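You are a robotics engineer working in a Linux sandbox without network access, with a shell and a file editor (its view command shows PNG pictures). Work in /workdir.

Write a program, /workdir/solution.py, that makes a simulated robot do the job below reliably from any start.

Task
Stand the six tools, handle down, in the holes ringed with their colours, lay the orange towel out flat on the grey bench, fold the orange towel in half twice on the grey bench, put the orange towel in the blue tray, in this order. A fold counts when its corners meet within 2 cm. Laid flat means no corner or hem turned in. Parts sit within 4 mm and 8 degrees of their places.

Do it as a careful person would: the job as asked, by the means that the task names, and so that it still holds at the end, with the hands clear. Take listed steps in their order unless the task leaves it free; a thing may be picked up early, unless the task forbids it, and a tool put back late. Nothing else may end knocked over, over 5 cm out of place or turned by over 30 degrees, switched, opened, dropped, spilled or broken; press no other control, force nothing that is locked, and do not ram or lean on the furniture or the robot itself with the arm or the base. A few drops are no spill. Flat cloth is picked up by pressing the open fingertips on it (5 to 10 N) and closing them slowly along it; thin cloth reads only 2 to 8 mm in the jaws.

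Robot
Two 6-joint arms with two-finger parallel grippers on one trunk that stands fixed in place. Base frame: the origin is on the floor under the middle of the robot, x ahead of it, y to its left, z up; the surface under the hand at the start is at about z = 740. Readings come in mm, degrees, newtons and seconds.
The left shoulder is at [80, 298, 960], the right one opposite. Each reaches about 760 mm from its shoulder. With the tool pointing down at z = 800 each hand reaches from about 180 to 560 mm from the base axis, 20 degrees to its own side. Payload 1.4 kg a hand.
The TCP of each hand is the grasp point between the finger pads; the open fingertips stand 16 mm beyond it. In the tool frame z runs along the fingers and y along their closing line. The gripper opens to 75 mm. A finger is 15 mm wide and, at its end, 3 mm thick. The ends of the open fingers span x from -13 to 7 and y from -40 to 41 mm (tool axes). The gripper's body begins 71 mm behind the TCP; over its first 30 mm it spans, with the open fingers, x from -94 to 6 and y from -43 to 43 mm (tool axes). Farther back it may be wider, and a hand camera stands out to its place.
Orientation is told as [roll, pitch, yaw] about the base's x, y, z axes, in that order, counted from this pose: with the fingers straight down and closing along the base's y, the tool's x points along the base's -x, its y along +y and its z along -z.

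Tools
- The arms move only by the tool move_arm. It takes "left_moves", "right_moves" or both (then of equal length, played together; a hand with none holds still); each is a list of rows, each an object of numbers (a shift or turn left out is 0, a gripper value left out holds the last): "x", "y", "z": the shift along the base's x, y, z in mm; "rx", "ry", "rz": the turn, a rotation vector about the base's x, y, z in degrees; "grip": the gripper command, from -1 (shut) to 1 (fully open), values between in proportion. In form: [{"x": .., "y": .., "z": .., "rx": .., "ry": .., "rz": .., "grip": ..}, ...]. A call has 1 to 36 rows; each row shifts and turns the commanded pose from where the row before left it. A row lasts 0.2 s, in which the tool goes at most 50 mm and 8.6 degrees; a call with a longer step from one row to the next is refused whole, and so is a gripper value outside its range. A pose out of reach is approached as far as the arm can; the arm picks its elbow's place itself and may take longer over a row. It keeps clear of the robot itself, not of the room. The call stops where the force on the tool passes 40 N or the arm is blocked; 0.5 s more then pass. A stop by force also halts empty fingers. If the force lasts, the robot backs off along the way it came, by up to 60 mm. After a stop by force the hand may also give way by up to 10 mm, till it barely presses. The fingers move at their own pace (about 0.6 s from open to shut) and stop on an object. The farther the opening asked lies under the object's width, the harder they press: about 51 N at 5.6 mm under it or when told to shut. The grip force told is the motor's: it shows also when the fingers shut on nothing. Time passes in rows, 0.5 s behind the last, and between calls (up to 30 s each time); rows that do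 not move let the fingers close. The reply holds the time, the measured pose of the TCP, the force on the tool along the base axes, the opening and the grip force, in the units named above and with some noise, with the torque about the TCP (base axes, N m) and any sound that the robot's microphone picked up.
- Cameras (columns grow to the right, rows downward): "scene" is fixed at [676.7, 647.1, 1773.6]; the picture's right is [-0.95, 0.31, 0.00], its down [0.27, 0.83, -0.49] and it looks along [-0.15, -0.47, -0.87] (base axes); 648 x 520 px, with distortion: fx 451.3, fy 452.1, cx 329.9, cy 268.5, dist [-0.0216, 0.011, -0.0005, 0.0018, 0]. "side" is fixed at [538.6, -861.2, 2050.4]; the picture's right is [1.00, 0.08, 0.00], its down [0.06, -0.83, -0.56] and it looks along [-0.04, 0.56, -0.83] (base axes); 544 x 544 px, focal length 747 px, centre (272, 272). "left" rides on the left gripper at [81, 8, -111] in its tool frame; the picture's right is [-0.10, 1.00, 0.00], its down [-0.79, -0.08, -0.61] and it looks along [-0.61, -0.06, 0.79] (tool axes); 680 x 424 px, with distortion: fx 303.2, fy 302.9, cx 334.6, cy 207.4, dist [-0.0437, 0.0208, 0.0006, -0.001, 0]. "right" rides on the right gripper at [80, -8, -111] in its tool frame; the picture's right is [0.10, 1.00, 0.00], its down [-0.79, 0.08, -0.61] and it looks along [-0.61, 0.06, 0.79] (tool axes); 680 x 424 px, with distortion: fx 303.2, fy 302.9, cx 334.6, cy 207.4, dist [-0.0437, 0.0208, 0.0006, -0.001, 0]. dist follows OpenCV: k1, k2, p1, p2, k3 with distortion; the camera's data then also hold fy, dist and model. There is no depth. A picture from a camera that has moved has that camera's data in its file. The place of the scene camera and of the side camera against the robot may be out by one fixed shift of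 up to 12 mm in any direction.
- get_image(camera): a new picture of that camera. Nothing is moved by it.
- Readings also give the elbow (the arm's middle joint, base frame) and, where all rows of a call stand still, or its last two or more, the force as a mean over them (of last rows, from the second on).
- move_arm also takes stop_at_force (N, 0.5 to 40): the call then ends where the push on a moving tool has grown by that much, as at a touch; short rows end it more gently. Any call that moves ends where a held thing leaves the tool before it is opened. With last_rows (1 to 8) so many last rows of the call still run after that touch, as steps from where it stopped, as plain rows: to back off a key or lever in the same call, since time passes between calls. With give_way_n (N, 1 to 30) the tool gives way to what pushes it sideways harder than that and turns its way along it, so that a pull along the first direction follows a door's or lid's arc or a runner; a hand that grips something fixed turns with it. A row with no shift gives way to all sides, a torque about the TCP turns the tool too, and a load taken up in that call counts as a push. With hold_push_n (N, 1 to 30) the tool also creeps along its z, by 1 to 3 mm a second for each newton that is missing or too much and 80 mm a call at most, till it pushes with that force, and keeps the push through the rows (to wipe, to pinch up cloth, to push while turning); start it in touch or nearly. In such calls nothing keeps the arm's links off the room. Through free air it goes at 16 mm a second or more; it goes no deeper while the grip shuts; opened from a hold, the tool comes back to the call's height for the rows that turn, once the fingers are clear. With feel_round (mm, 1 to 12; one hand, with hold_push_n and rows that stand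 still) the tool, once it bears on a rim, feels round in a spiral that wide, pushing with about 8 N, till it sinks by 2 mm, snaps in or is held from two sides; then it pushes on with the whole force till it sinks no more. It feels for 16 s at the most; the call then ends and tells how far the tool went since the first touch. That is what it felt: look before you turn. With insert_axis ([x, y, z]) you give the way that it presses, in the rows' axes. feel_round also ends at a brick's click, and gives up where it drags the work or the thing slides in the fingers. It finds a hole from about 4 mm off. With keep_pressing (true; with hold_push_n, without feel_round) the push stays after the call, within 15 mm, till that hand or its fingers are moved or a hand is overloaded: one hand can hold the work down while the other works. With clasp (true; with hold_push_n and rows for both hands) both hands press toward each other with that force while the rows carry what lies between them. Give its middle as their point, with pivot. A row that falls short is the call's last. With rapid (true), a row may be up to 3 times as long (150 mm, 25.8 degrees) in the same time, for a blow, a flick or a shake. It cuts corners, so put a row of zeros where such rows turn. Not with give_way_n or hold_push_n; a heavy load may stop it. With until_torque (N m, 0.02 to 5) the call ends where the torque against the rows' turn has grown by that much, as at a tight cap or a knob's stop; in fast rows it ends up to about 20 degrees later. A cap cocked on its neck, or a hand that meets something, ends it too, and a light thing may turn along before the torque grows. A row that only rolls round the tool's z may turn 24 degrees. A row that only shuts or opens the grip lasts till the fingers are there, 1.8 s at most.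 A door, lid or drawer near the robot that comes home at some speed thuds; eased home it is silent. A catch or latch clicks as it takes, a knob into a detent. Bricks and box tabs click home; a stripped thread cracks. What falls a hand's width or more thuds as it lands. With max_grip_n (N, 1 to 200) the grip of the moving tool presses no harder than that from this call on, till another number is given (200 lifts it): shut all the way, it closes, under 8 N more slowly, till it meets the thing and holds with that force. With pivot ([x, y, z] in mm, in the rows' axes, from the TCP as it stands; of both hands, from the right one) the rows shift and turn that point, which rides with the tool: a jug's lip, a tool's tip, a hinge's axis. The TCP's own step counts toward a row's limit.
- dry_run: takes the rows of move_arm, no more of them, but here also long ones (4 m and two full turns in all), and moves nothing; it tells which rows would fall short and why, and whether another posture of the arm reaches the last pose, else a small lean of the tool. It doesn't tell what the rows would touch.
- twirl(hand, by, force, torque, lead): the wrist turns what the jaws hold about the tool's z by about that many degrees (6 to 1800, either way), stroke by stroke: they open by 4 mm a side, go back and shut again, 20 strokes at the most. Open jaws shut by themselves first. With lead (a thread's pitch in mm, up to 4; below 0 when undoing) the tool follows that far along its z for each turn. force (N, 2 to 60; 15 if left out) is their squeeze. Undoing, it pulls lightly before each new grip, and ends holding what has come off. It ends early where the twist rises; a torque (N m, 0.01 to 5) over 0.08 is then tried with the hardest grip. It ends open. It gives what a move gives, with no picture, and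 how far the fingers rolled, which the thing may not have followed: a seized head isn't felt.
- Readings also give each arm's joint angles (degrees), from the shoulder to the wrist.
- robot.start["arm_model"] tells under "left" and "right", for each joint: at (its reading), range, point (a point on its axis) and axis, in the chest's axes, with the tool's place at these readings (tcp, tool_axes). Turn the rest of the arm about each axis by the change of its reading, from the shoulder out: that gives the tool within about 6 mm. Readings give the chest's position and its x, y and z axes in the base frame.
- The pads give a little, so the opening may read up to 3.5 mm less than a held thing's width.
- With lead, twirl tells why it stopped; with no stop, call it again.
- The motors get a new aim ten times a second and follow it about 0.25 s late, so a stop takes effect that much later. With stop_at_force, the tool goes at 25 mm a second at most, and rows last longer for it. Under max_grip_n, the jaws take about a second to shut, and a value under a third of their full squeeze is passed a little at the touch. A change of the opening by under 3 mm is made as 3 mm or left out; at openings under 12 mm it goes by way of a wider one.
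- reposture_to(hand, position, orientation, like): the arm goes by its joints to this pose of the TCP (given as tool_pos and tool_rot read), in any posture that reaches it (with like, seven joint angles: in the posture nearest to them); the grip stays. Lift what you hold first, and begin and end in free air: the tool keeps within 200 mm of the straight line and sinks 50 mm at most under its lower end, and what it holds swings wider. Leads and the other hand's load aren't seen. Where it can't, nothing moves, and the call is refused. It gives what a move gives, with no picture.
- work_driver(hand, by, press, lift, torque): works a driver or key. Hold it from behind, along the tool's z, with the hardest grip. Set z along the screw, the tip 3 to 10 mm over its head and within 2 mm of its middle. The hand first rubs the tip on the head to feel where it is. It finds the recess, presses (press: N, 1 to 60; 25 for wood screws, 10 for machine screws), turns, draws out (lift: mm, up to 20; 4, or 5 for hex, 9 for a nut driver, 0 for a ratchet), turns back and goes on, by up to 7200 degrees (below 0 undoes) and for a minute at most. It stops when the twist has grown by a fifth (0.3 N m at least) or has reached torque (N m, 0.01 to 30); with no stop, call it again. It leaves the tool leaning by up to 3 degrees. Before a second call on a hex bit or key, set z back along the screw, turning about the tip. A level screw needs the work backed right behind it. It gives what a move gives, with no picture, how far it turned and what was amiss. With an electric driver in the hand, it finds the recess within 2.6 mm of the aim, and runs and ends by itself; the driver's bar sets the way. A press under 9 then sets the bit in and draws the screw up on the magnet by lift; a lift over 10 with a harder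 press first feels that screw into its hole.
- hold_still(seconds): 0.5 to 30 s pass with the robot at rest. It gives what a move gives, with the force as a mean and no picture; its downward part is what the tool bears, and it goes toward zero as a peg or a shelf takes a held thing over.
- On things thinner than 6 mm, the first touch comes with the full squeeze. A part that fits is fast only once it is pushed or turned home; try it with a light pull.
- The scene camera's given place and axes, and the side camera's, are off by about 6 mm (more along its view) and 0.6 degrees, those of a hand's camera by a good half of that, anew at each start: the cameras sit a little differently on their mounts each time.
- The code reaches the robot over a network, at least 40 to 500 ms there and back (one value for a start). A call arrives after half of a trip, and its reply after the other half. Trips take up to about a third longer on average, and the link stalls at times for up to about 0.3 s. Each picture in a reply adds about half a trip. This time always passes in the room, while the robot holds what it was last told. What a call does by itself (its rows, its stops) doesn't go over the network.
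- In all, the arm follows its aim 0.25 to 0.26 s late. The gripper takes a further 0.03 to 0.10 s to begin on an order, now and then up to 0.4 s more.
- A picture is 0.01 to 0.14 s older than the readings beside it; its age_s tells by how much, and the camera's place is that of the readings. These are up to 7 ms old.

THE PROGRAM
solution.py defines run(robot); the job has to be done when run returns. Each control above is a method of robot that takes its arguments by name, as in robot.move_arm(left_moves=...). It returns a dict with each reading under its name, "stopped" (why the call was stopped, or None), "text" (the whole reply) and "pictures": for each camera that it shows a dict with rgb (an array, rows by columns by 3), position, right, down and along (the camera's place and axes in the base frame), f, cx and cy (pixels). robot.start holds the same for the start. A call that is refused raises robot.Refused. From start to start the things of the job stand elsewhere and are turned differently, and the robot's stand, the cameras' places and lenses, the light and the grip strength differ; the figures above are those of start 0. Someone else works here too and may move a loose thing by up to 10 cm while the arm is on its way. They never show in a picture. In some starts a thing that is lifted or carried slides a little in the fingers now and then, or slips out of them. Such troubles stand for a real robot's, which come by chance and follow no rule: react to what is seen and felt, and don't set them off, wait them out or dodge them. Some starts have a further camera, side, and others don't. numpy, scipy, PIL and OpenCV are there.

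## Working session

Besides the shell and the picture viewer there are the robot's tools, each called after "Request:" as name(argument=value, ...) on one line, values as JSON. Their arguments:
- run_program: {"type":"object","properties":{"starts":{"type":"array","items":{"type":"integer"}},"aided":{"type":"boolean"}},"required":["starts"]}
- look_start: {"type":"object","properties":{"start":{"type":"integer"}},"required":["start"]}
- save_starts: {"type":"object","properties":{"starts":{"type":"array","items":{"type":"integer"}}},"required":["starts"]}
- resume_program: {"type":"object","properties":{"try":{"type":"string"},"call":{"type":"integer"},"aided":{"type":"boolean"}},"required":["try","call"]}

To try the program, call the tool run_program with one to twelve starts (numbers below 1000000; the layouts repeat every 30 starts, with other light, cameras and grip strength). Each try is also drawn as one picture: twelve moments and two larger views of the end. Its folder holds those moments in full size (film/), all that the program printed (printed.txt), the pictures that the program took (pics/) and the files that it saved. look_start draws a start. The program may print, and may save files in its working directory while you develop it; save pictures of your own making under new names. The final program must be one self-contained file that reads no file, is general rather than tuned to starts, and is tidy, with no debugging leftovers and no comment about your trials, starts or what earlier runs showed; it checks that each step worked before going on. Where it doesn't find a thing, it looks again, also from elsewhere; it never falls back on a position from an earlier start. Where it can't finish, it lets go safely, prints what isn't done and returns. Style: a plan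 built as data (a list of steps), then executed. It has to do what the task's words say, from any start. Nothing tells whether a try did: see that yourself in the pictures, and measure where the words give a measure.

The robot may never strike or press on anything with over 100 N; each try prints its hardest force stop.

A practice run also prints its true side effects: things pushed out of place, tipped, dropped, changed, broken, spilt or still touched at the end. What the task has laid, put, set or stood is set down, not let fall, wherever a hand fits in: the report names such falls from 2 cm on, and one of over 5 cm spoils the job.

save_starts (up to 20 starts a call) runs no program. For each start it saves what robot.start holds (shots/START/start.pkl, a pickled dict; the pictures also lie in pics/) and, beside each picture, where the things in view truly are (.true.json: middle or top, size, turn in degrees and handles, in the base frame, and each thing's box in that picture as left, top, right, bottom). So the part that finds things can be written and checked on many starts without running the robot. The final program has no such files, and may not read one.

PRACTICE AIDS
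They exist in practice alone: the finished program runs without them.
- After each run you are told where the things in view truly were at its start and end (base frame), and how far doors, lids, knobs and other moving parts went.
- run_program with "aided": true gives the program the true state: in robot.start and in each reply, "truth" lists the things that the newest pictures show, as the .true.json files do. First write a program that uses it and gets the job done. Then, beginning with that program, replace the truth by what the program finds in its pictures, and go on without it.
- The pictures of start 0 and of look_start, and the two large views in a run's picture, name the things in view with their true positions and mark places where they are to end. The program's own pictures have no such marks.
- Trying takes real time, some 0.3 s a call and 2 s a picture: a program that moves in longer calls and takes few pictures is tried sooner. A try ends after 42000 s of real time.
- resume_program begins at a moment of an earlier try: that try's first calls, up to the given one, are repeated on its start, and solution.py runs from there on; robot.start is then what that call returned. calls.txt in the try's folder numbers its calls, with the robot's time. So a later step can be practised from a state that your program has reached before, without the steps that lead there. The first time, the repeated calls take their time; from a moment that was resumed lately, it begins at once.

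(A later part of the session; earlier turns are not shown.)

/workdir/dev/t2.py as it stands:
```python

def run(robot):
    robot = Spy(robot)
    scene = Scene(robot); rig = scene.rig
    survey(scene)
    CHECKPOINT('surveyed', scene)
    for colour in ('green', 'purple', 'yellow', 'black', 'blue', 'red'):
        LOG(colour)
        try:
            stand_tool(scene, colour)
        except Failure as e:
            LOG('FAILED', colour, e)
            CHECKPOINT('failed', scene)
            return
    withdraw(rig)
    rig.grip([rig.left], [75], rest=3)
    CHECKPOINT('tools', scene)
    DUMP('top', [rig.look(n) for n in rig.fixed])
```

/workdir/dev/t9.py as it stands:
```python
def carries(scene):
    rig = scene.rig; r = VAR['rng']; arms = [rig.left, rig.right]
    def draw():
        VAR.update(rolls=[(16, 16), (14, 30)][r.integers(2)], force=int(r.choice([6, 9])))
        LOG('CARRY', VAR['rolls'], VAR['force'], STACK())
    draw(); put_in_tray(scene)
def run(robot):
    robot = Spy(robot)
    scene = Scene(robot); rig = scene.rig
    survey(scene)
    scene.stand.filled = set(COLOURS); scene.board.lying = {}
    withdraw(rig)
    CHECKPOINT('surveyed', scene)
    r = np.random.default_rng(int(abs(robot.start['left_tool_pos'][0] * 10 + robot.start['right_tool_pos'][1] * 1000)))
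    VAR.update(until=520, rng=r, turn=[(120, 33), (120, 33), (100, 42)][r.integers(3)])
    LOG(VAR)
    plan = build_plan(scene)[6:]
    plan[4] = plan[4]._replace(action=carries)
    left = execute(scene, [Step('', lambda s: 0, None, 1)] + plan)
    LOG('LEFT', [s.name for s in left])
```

```bash
cd /workdir/dev; wc -l src/*.py devlib.py t9.py t2.py; ls; ls ../runs | tail -30
```

```text
   154 src/10_geometry.py
   118 src/20_views.py
   206 src/30_board.py
   261 src/40_arms.py
   287 src/50_survey.py
   361 src/60_tools.py
   122 src/65_reach.py
   251 src/68_finding.py
   148 src/70_cloth.py
    99 src/72_tray.py
   201 src/74_flatten.py
   227 src/76_fold.py
    52 src/90_plan.py
   114 devlib.py
    20 t9.py
    18 t2.py
  2639 total
G.pkl
a1.py
a2.py
a3.py
a4.py
a5.py
a6.py
a7.py
a8.py
a9.py
b1.py
b2.py
b3.py
b4.py
b5.py
b6.py
b7.py
b8.py
build.sh
c1.py
c2.py
c3.py
c4.py
c5.py
chain.py
chain2.py
chain3.py
chain4.py
chain5.py
chain6.py
chain7.py
crop.py
d1.py
d2.py
devlib.py
e1.py
ed.py
env.py
f1.py
f2.py
fits.pkl
fp.py
g1.py
h.py
h1.py
h2.py
k1.py
k2.py
kin0.py
last.sh
lay.py
layouts.py
m.png
m1.png
m2.png
mont.py
p1.py
p2.py
p3.py
p4.py
p5.py
pick.py
r1.py
r2.py
show.py
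src
src_048
src_049
src_050
src_051
src_052
src_056
src_056pre
src_057
src_068
t1.py
t10.py
t2.py
t3.py
t4.py
t5.py
t6.py
t7.py
t8.py
t9.py
top.py
v.py
vis0.py
z.py
z2.py
z3.py
057_start61
057_start63
057_start68
057_start71
057_start72
057_start73
057_start74
057_start76
058_start73
059_start73
060_start73
061_start73
062_start73
063_start73
064_start73
065_start73
066_start73
067_start73
068_start100
068_start104
068_start105
068_start107
068_start109
068_start90
068_start92
068_start94
068_start95
068_start96
068_start97
068_start99
```

```bash
cd /workdir/dev; cat src/76_fold.py; cat src/90_plan.py; cat t9.py
```

```text
# ---------------------------------------------------------------- folding the towel
# A state of the towel: its height at the near, right, far and left side, the bounds of its length (along x) and width,
# how far a corner may be missing, and how far from its outline it may have creases.

State = namedtuple('State', 'heights least most lack margin')
SPREAD = State((LAYER,) * 4, (345, 270), (430, 315), 20, 200)
FLAT = State((LAYER,) * 4, (398, 285), (430, 312), 14, 0)
HALVED = State((16, 12, 12, 12), (188, 285), (225, 328), 24, 65)
TURNED = State((12, 12, 12, 16), (285, 188), (328, 225), 24, 65)
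QUARTERED = State((24, 22, 22, 26), (132, 185), (172, 230), 34, 60)

HEM_OPENING, HEM_DEPTH, HEM_INSET = 54.0, 42.0, 21.0
HOVER = 60.0  # the height from which a hand looks at its corner
# A fold: the state before it, how far the hands lean, how hard they press and how far they go along with the pinch, how high they draw the hem,
# the length that is laid over, how far the hands roll, how far they may part, how far before the other hem they stop, and how far to its left.
Fold = namedtuple('Fold', 'state lean force follow lift radius roll stretch short shift')
FIRST_FOLD = Fold(FLAT, 8.0, 4.0, 0.0, 250.0, 168.0, 0.0, 25.0, 38.0, 14.0)  # the second fold's thickness uses the shift up
SECOND_FOLD = Fold(TURNED, 21.0, 8.0, 18.0, 122.0, 117.0, 15.0, 8.0, 30.0, 0.0)
OWN_CORNERS = {'left': (0, 3), 'right': (1, 2)}  # the near and the far one


def lies_as(state, scene, views):
    """Whether the towel lies as a full, smooth rectangle of this state's size; notes its corners."""
    footprint = towel_footprint(views, BENCH + np.mean(state.heights) / 2)
    box = footprint.box()
    if box is None:
        return False
    scene.towel, seen, share = fit_towel(views, box, state.heights, 0.08)
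    sizes = sizes_of(scene.towel).reshape(2, 2)[:, ::-1]
    lack, creased = footprint.lack_at(scene.towel), footprint.creased_within(scene.towel, state.margin)
    LOG('  slab', scene.towel.astype(int).tolist(), sizes.ravel().round(), share, 'lack', lack, 'creased', creased, CORNERS())
    return (sizes > state.least).all() and (sizes < state.most).all() and share > 0.68 and lack.max() < state.lack and creased < 400


def sight_corner(view, state, corners, k):
    """One of the towel's corners, refitted to the rims close by it."""
    uv = rim_of(view, view.towel, view.tray)
    close = length(view.on_level(uv, BENCH + LAYER)[:, :2] - corners[k]) < 80
    fitted, seen, share = fit_slab([(view, uv[close])], corners, state.heights, 1.0)
    LOG('  corner', view.name, k, fitted[k], fitted[k] - corners[k], seen, share)
    return at_height(fitted[k] if min(seen[k], seen[k - 1]) > 20 else corners[k], BENCH)


def sight_towel(scene, arm, state, k):
    """One of the towel's corners and the heading of its sides, as the hand above that corner sees them."""
    view = look(scene, arm.name)
    DUMP('hover', [view])
    corners, seen, share = fit_towel([view], scene.towel, state.heights, 0.15)
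    LOG('  sight', arm.name, (corners - scene.towel).round().tolist(), seen, share)
    if share < 0.55 or min(seen[k], seen[k - 1]) < 30 or length(corners - scene.towel).min() > 22:
        raise Failure('the towel has moved')
    return sight_corner(view, state, corners, k), frame_yaw(corners)


def check_grips(scene, grips, opening):
    for arm, pose in grips.items():
        if arm.slack(pose) < 0 or scene.room(arm, pose, opening) < 3:
            raise Failure('the %s hand cannot get at the towel' % arm.name)


def hem_axes(fold, arm, ahead, roll=0.0):
    return turn(roll * along(ahead + 90)) @ hand_axes(ahead - 90 * arm.side, fold.lean)


def take_hem(scene, fold):
    """Pinches the near hem by its corners; returns the heading across it, and how far from its side of the towel each hand has it."""
    arms, ahead = scene.rig.arms.values(), heading(scene.towel[1] - scene.towel[0]) + 90

    def grips_at(corners):
        grips = {arm: tips_at(corner + rz(ahead) @ [HEM_DEPTH - HEM_OPENING / 2, -arm.side * HEM_INSET, 0], hem_axes(fold, arm, ahead, -3)) for arm, corner in corners.items()}
        check_grips(scene, grips, HEM_OPENING)
        return grips

    grips = grips_at({arm: at_height(scene.towel[OWN_CORNERS[arm.name][0]], BENCH) for arm in arms})
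    travel(scene, {arm: raised(grip, HOVER) for arm, grip in grips.items()}, dict.fromkeys(arms, HEM_OPENING), rest=4)
    corners = {arm: sight_towel(scene, arm, fold.state, OWN_CORNERS[arm.name][0])[0] for arm in arms}
    if fold.state is FLAT: ORDER()
    pinch(scene.rig, {arm: (pose, shifted(pose, fold.follow * along(ahead))) for arm, pose in grips_at(corners).items()}, HEM_OPENING, fold.force)
    LOG('  held', *[x for arm in arms for x in ((tips_of(arm.pose) - corners[arm]) @ rz(ahead), arm.width)], STACK())
    return ahead, {arm: (tips_of(arm.pose) - corners[arm]) @ along(ahead + 90) for arm in arms}


def sight_hem(scene, fold, arm, middle, ahead):
    """The last strip of what lies on the bench ahead of the hands, as this hand sees it; None if its hem does not lie clean."""
    view = look(scene, arm.name)
    DUMP('apex', [view])
    footprint, width = towel_footprint([view]), sizes_of(scene.towel)[2]
    forth, across = ((footprint.cells - middle[:2]) @ rz(ahead)[:2, :2]).T
    if (abs(across) < width / 2).sum() < 500:
        return None
    strip = rectangle(middle + (np.percentile(forth[abs(across) < width / 2], 99) - 45) * along(ahead), ahead, (45, width / 2))
    corners, seen, share = fit_towel([view], strip, fold.state.heights, 0.12)
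    lack = footprint.lack_at(corners[2:])
    LOG('  apex', arm.name, arm.width, corners[2:].round().tolist(), (corners - strip)[2:].round().tolist(), seen, share, 'lack', lack, CORNERS())
    return corners if seen[2] > 60 and lack.max() < 6 + fold.state.lack else None


def fold_over(scene, fold):
    """Lifts the near hem, which draws the far one into reach, and lays it onto that one, each hand by the sight of its own corner."""
    rig, arms = scene.rig, scene.rig.arms.values()
    ahead, insets = take_hem(scene, fold)
    held = {arm: at_height(tips_of(arm.pose), BENCH) for arm in arms}
    middle, gap = sum(held.values()) / 2, length(held[rig.left] - held[rig.right])

    def carry_hem(points, way, speed):
        carry_cloth(scene, {arm: [(point + s * along(ahead) + z * UP, hem_axes(fold, arm, ahead, roll)) for s, z, roll in way] for arm, point in points.items()}, speed, rest=4)

    def ends_for(corners):
        ends = {arm: corner + rz(ahead) @ [-fold.short, insets[arm] + arm.side + fold.shift, 0] for arm, corner in corners.items()}
        ends[rig.left] -= max(length(ends[rig.left] - ends[rig.right]) - gap - fold.stretch, 0) * along(ahead + 90)
        return ends

    back = np.clip(scene.workplace[0] + 12 - middle[0], -70, 10)
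    carry_hem({arm: point + 3 * arm.side * along(ahead + 90) for arm, point in held.items()}, [(0, 60, 0), (back, fold.lift, 0), (back, fold.radius, 0)], 110)
    strips = [strip for arm in arms for strip in [sight_hem(scene, fold, arm, middle, ahead)] if strip is not None]
    if not strips:
        raise Failure('the far hem does not lie clean')
    strip = np.mean(strips, 0)
    ahead = heading(strip[3] - strip[2]) - 90
    carry_hem(ends_for({arm: at_height(strip[OWN_CORNERS[arm.name][1]], BENCH) for arm in arms}), [(-0.84 * fold.radius, 1.02 * fold.radius, 0), (-45, HOVER, fold.roll)], 90)
    views = [look(scene, arm.name) for arm in arms]
    DUMP('near', views)
    ends = ends_for({arm: sight_corner(view, fold.state, strip, OWN_CORNERS[arm.name][1]) for arm, view in zip(arms, views)})
    carry_hem(ends, [(0, 10 + fold.state.heights[2], fold.roll)], 60)
    LOG('  before', *[x for arm in ends for x in (tips_of(arm.pose) - ends[arm], arm.width)], STACK())
    rig.settle({arm: tips_at(end + (10 + fold.state.heights[2]) * UP, arm.pose[1]) for arm, end in ends.items()}, 2.0, 16 * UP, (1, 1, 0.3), tries=3)
    LOG('  down', *[x for arm in ends for x in (ends[arm][:2], (tips_of(arm.pose) - ends[arm]), arm.width)], 'gap', gap, length(ends[rig.left] - ends[rig.right]), STACK())
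    let_go(scene, dict.fromkeys(arms, [s * along(ahead) + z * UP for s, z in ((12, 6), (52, 2 + fold.state.heights[2]), (58, 80))]), 50)


def lies_halved(scene, views):
    return lies_as(TURNED, scene, views) or lies_as(HALVED, scene, views)


def turning_left(scene):
    """The turn and the shift that bring the halved towel lengthwise onto the workplace."""
    corners, sizes = scene.towel, sizes_of(scene.towel)
    angle = wrap(-frame_yaw(corners) + 90 * (sizes[0] > sizes[1]) + 45, 180) - 45
    return angle, scene.workplace + [TOWEL_WIDTH / 2 + 12, 0] - corners.mean(0)


def lies_turned(scene, views):
    if not lies_as(TURNED, scene, views):
        return False
    angle, shift = turning_left(scene)
    return abs(angle) < 10 and -30 < shift[0] < 20 and abs(shift[1]) < 30


def turn_towel(scene):
    """Slides the halved towel round by two fingertips until it lies lengthwise."""
    angle, shift = turning_left(scene)
    middle, radius = at_height(scene.towel.mean(0), BENCH + 2 * LAYER), VAR['turn'][0]
    start, angle = VAR['turn'][1] - angle, 1.05 * angle
    LOG('  TURN', angle, shift, start, STACK())
    slide(scene, {arm: [(middle + s * at_height(shift, 0) + arm.side * (radius + s * abs(angle) / 30) * along(start + s * angle), hand_axes(start + s * angle - 85))
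                        for s in np.linspace(0, 1, 2 + int(abs(angle) / 18))] for arm in scene.rig.arms.values()})


# ---------------------------------------------------------------- putting the towel in the tray
# The folded towel is carried by the corner at which its own four corners lie, so that these cannot part.

PACKET_OPENING, PACKET_DEPTH, HANG_HEIGHT = 70.0, 60.0, 272.0
# The way by which it is laid down: the distance from where the hand ends, the height, and the hand's roll.
LANDING = (190, HANG_HEIGHT, 12), (180, 200, 12), (120, 150, 12), (50, 80, 15), (10, 35, 20), (0, 14, 20)


def packet_axes(inward, roll):
    """The right hand's axes across the folded towel's corner, rolled so that the outer finger stands lower."""
    return turn(-roll * along(inward + 90)) @ hand_axes(inward - 90, 6)


def take_packet(scene):
    """Pinches the folded towel by its open corner, with the outer finger on the bench, and lifts it until it hangs."""
    rig, arm = scene.rig, scene.rig.right

    def grip_at(corner, yaw):
        inward, rolls = yaw + 135, VAR['rolls']
        point = corner + (PACKET_DEPTH - PACKET_OPENING / 2) * along(inward)
        grip = tips_at(point + PACKET_OPENING / 2 * np.sin(np.radians(rolls[0])) * UP, packet_axes(inward, rolls[0])), tips_at(point + 18 * along(inward), packet_axes(inward, rolls[1]))
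        check_grips(scene, {arm: raised(grip[0], 4)}, PACKET_OPENING)
        return grip

    travel(scene, {arm: raised(grip_at(at_height(scene.towel[2], BENCH), frame_yaw(scene.towel))[0], 80), rig.left: rest_pose(rig.left)}, {arm: PACKET_OPENING}, rest=4)
    corner, yaw = sight_towel(scene, arm, QUARTERED, 2)
    pinch(rig, {arm: grip_at(corner, yaw)}, PACKET_OPENING, VAR['force'])
    tips, inward = tips_of(arm.pose), yaw + 135
    LOG('  HELD', arm.width, (tips - corner) @ rz(inward), ((STACK() - tips) @ rz(inward)).round().tolist())
    carry_cloth(scene, {arm: [(tips + s * along(inward) + z * UP, packet_axes(inward, 12)) for s, z in ((10, 60), (60, 150), (110, HANG_HEIGHT))]}, speed=100, rest=2)
    LOG('  HUNG', arm.width, ((STACK() - tips_of(arm.pose)) @ rz(inward)).round().tolist())


def lay_packet(scene, frame, way, rest):
    """Takes the hanging towel along a part of the way by which it comes to lie lengthwise about the origin of a frame."""
    arm, end, inward = scene.rig.right, frame[0] + frame[1] @ [-76, -49, TRAY_FLOOR], heading(frame[1][:, 0]) + 45
    carry_cloth(scene, {arm: [(end + s * along(inward) + z * UP, packet_axes(inward, roll)) for s, z, roll in way]}, speed=100, rest=rest)
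    LOG('  IN', arm.width, (tips_of(arm.pose) - end) @ rz(inward), ((STACK() - end) @ rz(inward)).round().tolist())
    return inward


def put_in_tray(scene):
    """Lays the folded towel into the tray, which is looked at anew while the towel hangs over it."""
    rig = scene.rig
    take_packet(scene)
    lay_packet(scene, scene.tray.pose, LANDING[:1], 4)
    views = [look(scene, name) for name in ['right', *rig.fixed]]
    DUMP('lifted', views)
    fit_tray(scene, views)
    inward = lay_packet(scene, scene.tray.pose, LANDING, 2)
    let_go(scene, {rig.right: [s * along(inward) + z * UP for s, z in ((-10, 10), (-50, 22), (-56, 90))]}, 50)


def lies_in_tray(scene, views):
    """Whether the towel lies within the tray's walls and has kept its shape, as seen from above."""
    find_tray(scene, views[1:3])
    look_at(scene.rig, scene.rig.right, scene.tray.pose[0], 400)
    views = [look(scene, 'right')]
    DUMP('intray', views)
    fit_tray(scene, views)
    footprint = towel_footprint(views, BENCH + 22)
    box = footprint.box()
    if box is None:
        return False
    beyond, sizes = np.percentile(outside_sides(scene.tray.corners, footprint.cells).max(1), 99.5), np.sort(sizes_of(box)[:2])
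    LOG('  in tray', footprint.area, sizes, footprint.area / sizes.prod(), beyond, scene.tray.to_local(at_height(box.mean(0), BENCH)), frame_yaw(box) - scene.tray.yaw, scene.tray.pose[0], scene.tray.yaw, CORNERS())
    return beyond < 2 and (sizes > QUARTERED.least).all() and (sizes < np.add(QUARTERED.most, 12)).all() and footprint.area > 0.78 * sizes.prod()


# ---------------------------------------------------------------- the plan
# A step's check, if it has one, tells from fresh views of the bench whether its result holds.

Step = namedtuple('Step', 'name action check tries')


def build_plan(scene):
    """The tools from the middle of the board outward, then the towel."""
    colours = sorted(COLOURS, key=lambda colour: abs(NOTCH_X[scene.board.notches[colour]] + 12))
    return [Step('stand the %s tool in its hole' % colour, partial(stand_tool, colour=colour), None, 1) for colour in colours] + [
        Step('lay the towel flat', lay_flat, lies_flat, 6),
        Step('fold the towel in half', partial(fold_over, fold=FIRST_FOLD), lies_halved, 6),
        Step('turn the towel lengthwise', turn_towel, lies_turned, 14),
        Step('fold the towel in half again', partial(fold_over, fold=SECOND_FOLD), partial(lies_as, QUARTERED), 5),
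        Step('put the towel in the tray', put_in_tray, lies_in_tray, 4),
        Step('put the tray back', return_tray, None, 1)]


def execute(scene, plan):
    """Works through the plan, going back as far as a failed step has undone earlier ones; returns the steps left undone."""
    arms, used, k, missed = list(scene.rig.arms.values()), dict.fromkeys(plan, 0), 0, 0
    while k < len(plan) and used[plan[k]] < plan[k].tries:
        step = plan[k]
        used[step] += 1
        LOG('STEP', step.name)
        try:
            step.action(scene)
            worked = True
        except Failure as failure:
            print('Could not %s: %s.' % (step.name, failure))
            LOG('TROUBLE', failure, CORNERS())
            worked = False
        if not step.check:
            k += worked
            continue
        put_down(scene, arms)
        views = overview(scene, arms)
        DUMP('after', views)
        fit_tray(scene, views[1:3])
        if worked and step.check(scene, views):
            LOG('DONE', step.name, REPORT(), STACK())
            CHECKPOINT(step.name, scene)
            k, missed = k + 1, 0
        else:
            LOG('NOT DONE', step.name, REPORT(), STACK())
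            if _STATE['t'] > VAR.get('until', 1e9): return plan[k:]
            missed += 1
            while plan[k - 1].check and not (missed < 4 and plan[k - 1].check(scene, views)):
                k -= 1
    return plan[k:]
def carries(scene):
    rig = scene.rig; r = VAR['rng']; arms = [rig.left, rig.right]
    def draw():
        VAR.update(rolls=[(16, 16), (14, 30)][r.integers(2)], force=int(r.choice([6, 9])))
        LOG('CARRY', VAR['rolls'], VAR['force'], STACK())
    draw(); put_in_tray(scene)
def run(robot):
    robot = Spy(robot)
    scene = Scene(robot); rig = scene.rig
    survey(scene)
    scene.stand.filled = set(COLOURS); scene.board.lying = {}
    withdraw(rig)
    CHECKPOINT('surveyed', scene)
    r = np.random.default_rng(int(abs(robot.start['left_tool_pos'][0] * 10 + robot.start['right_tool_pos'][1] * 1000)))
    VAR.update(until=520, rng=r, turn=[(120, 33), (120, 33), (100, 42)][r.integers(3)])
    LOG(VAR)
    plan = build_plan(scene)[6:]
    plan[4] = plan[4]._replace(action=carries)
    left = execute(scene, [Step('', lambda s: 0, None, 1)] + plan)
    LOG('LEFT', [s.name for s in left])
```

```bash
cd /workdir/dev; cat src/10_geometry.py src/20_views.py
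```

```text
import re
from collections import namedtuple
from functools import lru_cache, partial

import cv2
import numpy as np
from scipy.ndimage import gaussian_filter1d
from scipy.optimize import least_squares, linear_sum_assignment
from scipy.spatial.distance import cdist
from scipy.spatial.transform import Rotation

# Lengths are in mm and angles in degrees.

BENCH = 740.0
UP = np.array([0.0, 0.0, 1.0])


class Failure(Exception):
    """A step could not be done."""


# ---------------------------------------------------------------- geometry

def unit(v):
    v = np.asarray(v, float)
    return v / (np.linalg.norm(v, axis=-1, keepdims=True) + 1e-12)


def length(v):
    return np.linalg.norm(v, axis=-1)


def turn(vector):
    return cv2.Rodrigues(np.radians(np.asarray(vector, float)))[0]


def turn_of(R):
    return Rotation.from_matrix(R).as_rotvec(degrees=True)


def rx(a):
    return turn([a, 0, 0])


def ry(a):
    return turn([0, a, 0])


def rz(a):
    return turn([0, 0, a])


def heading(v):
    return np.degrees(np.arctan2(v[1], v[0]))


def along(a):
    return np.array([np.cos(np.radians(a)), np.sin(np.radians(a)), 0.0])


def wrap(a, period=360.0):
    return (a + period / 2) % period - period / 2


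def at_height(p, z):
    return np.array([p[0], p[1], z], float)


def hand_axes(yaw, lean=0.0, roll=0.0):
    """Tool axes with the fingers down, leaning toward the heading yaw and rolled to its left."""
    return rz(yaw) @ rx(roll) @ ry(180 - lean)


def nudged(pose, x):
    """A pose shifted by x[:3] and turned about its own origin by x[3:6]."""
    return pose[0] + x[:3], turn(x[3:6]) @ pose[1]


def chain(a, b):
    """The pose b, given in the frame a, as seen from outside that frame."""
    return a[0] + a[1] @ b[0], a[1] @ b[1]


def undo(pose):
    return -pose[1].T @ pose[0], pose[1].T


def shifted(pose, shift):
    return pose[0] + shift, pose[1]


def raised(pose, height):
    return shifted(pose, height * UP)


def swing_onto(a, b):
    """The least turn that takes the direction a to b."""
    return turn(unit(np.cross(a, b)) * np.degrees(np.arctan2(length(np.cross(a, b)), np.dot(a, b))))


# ---------------------------------------------------------------- arm kinematics
# Joints, counted alike on both sides: swing, shoulder, elbow, wrist pitch, wrist yaw, wrist roll.

SIDES = {'left': 1, 'right': -1}
UPPER_ARM, FOREARM, WRIST_LINK, SHOULDER_OUT, ELBOW_BEND = 264.0, 252.2, 74.0, 20.0, 13.76
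WRIST_TO_TCP = np.array([43.97, 0.0, 166.3])


def arm_base(side):
    return np.array([60.0, 300.0 * side, 960.0])


def arm_chain(side, q):
    """Shoulder, elbow, wrist pitch joint, wrist centre, and the tool's axes."""
    pitch = q[1] + q[2] + q[3]
    a = np.radians([90, q[1], q[1] + q[2] - ELBOW_BEND, pitch])
    links = np.array([SHOULDER_OUT, UPPER_ARM, FOREARM, WRIST_LINK])
    points = arm_base(side) + np.outer(np.cumsum(links * np.sin(a)), along(q[0])) + np.outer(np.cumsum(links * np.cos(a)), UP)
    return points, rz(q[0]) @ ry(pitch) @ rx(q[4]) @ rz(q[5])


def forward(side, q):
    points, R = arm_chain(side, q)
    return points[3] + R @ WRIST_TO_TCP, R


def inverse(side, p, R):
    w = p - R @ WRIST_TO_TCP - arm_base(side)
    swing = heading(w)
    M = rz(-swing) @ R
    pitch = np.degrees(np.arctan2(M[0, 2], M[2, 2])) % 360
    yaw = np.degrees(np.arcsin(np.clip(-M[1, 2], -1, 1)))
    roll = np.degrees(np.arctan2(M[1, 0], M[1, 1]))
    out = np.hypot(w[0], w[1]) - SHOULDER_OUT - WRIST_LINK * np.sin(np.radians(pitch))
    up = w[2] - WRIST_LINK * np.cos(np.radians(pitch))
    bend = np.arccos(np.clip((out ** 2 + up ** 2 - UPPER_ARM ** 2 - FOREARM ** 2) / (2 * UPPER_ARM * FOREARM), -1, 1))
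    shoulder = np.degrees(np.arctan2(out, up) - np.arctan2(FOREARM * np.sin(bend), UPPER_ARM + FOREARM * np.cos(bend)))
    elbow = np.degrees(bend) + ELBOW_BEND
    return np.array([swing, shoulder, elbow, pitch - shoulder - elbow, yaw, roll])


def slack(q):
    """Degrees left to the nearest joint limit, or to a nearly stretched elbow."""
    return min(q[1] + 60, 112 - q[1], q[2] - 24, 170 - q[2], 88 - abs(q[3]), 88 - abs(q[4]), 118 - abs(q[5]))


def jacobian(side, q):
    """Shift (mm) and turn (degrees) of the tool for one degree at each joint."""
    points, R = arm_chain(side, q)
    tcp = points[3] + R @ WRIST_TO_TCP
    across = along(q[0] + 90)
    axes = np.array([UP, across, across, across, R @ rz(-q[5])[:, 0], R[:, 2]])
    pivots = np.array([arm_base(side), *points, points[3]])
    return np.vstack([np.radians(np.cross(axes, tcp - pivots)).T, axes.T])


# ---------------------------------------------------------------- pictures

def camera_pose(picture):
    u, _, v = np.linalg.svd(np.column_stack([picture['right'], picture['down'], picture['along']]))
    return np.array(picture['position'], float), u @ v


def sample(image, uv):
    """Image values at pixel places; whole numbers are the pixels' corners."""
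    uv = np.clip(uv, -1e4, 1e4).astype(np.float32) - 0.5
    return cv2.remap(image, uv[..., 0], uv[..., 1], cv2.INTER_LINEAR)


class View:
    """A picture, with the best known pose of its camera."""

    def __init__(self, name, picture, pose):
        self.name, self.rgb, self.pose = name, picture['rgb'], pose
        self.focal = np.array([picture['f'], picture.get('fy', picture['f'])])
        self.centre = np.array([picture['cx'], picture['cy']])
        self.dist = np.array(picture.get('dist', np.zeros(5)), float)
        self.lab = cv2.cvtColor(self.rgb.astype(np.float32) / 255, cv2.COLOR_RGB2Lab)
        self.free = np.ones(self.rgb.shape[:2], np.float32)

    def project(self, points, pose=None):
        C, R = pose or self.pose
        local = (np.asarray(points, float) - C) @ R
        depth = np.maximum(local[..., 2], 1e-3)
        x, y = local[..., 0] / depth, local[..., 1] / depth
        k1, k2, p1, p2, k3 = self.dist
        r2 = np.minimum(x * x + y * y, 4)
        s = 1 + r2 * (k1 + r2 * (k2 + r2 * k3))
        bent = np.stack([x * s + 2 * p1 * x * y + p2 * (r2 + 2 * x * x), y * s + p1 * (r2 + 2 * y * y) + 2 * p2 * x * y], -1)
        return bent * self.focal + self.centre

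    def rays(self, uv):
        uv = np.asarray(uv, float)
        xy = cv2.undistortPoints(((uv - self.centre) / self.focal).reshape(-1, 1, 2), np.eye(3), self.dist).reshape(uv.shape)
        return unit(np.concatenate([xy, np.ones_like(xy[..., :1])], -1)) @ self.pose[1].T

    def on_level(self, uv, z):
        d = self.rays(uv)
        return self.pose[0] + d * (z - self.pose[0][2]) / np.minimum(d[..., 2:], -1e-3)

    def covered_by(self, parts):
        """The pixels in which these convex parts show."""
        mask = np.zeros(self.free.shape, np.uint8)
        for part in parts:
            if ((part - self.pose[0]) @ self.pose[1][:, 2]).min() > 5:
                cv2.fillConvexPoly(mask, cv2.convexHull(np.round(np.clip(self.project(part), -4000, 4000)).astype(np.int32)), 1)
        return mask > 0

    def hide(self, parts):
        """Marks what lies behind these convex parts as not to be read."""
        self.free[self.covered_by(parts)] = 0

    def sees(self, points, pose=None):
        return sample(self.free, self.project(points, pose)[None])[0] > 0.99

    def edges(self, points, tangents, reach, pose=None, signs=None):
        """Seeks the picture's edge across each model edge; signs give the expected Lab step along the normal."""
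        uv = self.project(points, pose)
        tangent = unit(self.project(points + 0.5 * tangents, pose) - uv)
        normal = tangent[:, ::-1] * [1, -1]
        s = np.arange(-reach - 2, reach + 2.01, 0.5)
        lines = uv[:, None] + s[:, None] * normal[:, None]
        profile = sum(sample(self.lab, lines + k * tangent[:, None]) for k in (-1, 0, 1)) / 3
        slope = 2 * gaussian_filter1d(profile, 1.4, axis=1, order=1)
        strength = length(slope * [0.6, 1, 1]) if signs is None else np.einsum('nsc,nc->ns', slope, signs)
        usable = sample(self.free, lines) > 0.99
        usable[:, 3:-3] &= usable[:, :-6] & usable[:, 6:]
        peaks = (strength[:, 1:-1] >= strength[:, :-2]) & (strength[:, 1:-1] >= strength[:, 2:]) & usable[:, 1:-1]
        merit = np.where(peaks, strength[:, 1:-1] * np.exp(-0.5 * (s[1:-1] / reach) ** 2), 0)[:, 3:-3]
        i, k = np.arange(len(uv)), merit.argmax(1) + 4
        a, b, c = strength[i, k - 1], strength[i, k], strength[i, k + 1]
        shift = s[k] + 0.25 * (a - c) / np.minimum(a - 2 * b + c, -1e-6)
        found = (merit.max(1) > 0) & (b > 1.5) & usable[:, len(s) // 2]
        return uv + shift[:, None] * normal, normal, found


class Plan:
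    """A level grid of square cells on which pictures are laid out as seen from above."""

    def __init__(self, low, high, cell):
        self.low, self.cell = np.array(low[:2], float), cell
        self.shape = tuple(np.ceil((np.array(high[:2]) - self.low) / cell).astype(int) + 1)
        self.xy = self.low + cell * np.stack(np.indices(self.shape), -1)

    def lay(self, view, image, z):
        return sample(image, view.project(np.dstack([self.xy, np.full(self.shape, z)])))

    def index(self, points):
        return (np.asarray(points, float)[..., :2] - self.low) / self.cell

    def read(self, grid, points):
        ij = self.index(points)
        return sample(grid.astype(np.float32), ij[..., ::-1].reshape(-1, ij.shape[-2] if ij.ndim > 1 else 1, 2) + 0.5).reshape(ij.shape[:-1])

    def fill(self, polygon):
        grid = np.zeros(self.shape, np.uint8)
        cv2.fillPoly(grid, [np.round(self.index(polygon)[:, ::-1] * 16).astype(np.int32)], 1, shift=4)
        return grid > 0


# Hue, its tolerance, and the least saturation of each colour.
HUES = {'red': (2, 10, 0.45), 'yellow': (47, 8, 0.62), 'green': (135, 40, 0.3), 'blue': (212, 22, 0.35),
        'purple': (275, 32, 0.28), 'orange': (20, 11, 0.5)}


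def colour_mask(view, colour):
    hsv = cv2.cvtColor(cv2.GaussianBlur(view.rgb, (0, 0), 0.7).astype(np.float32) / 255, cv2.COLOR_RGB2HSV)
    if colour == 'black':
        level = np.percentile(hsv[..., 2], 70)
        return (hsv[..., 2] < 0.42 * level) * (hsv[..., 1] * hsv[..., 2] < 0.09) * view.free
    hue, tolerance, saturation = HUES[colour]
    return ((abs(wrap(hsv[..., 0] - hue)) < tolerance) & (hsv[..., 1] > saturation) & (hsv[..., 2] > 0.1)) * view.free
```

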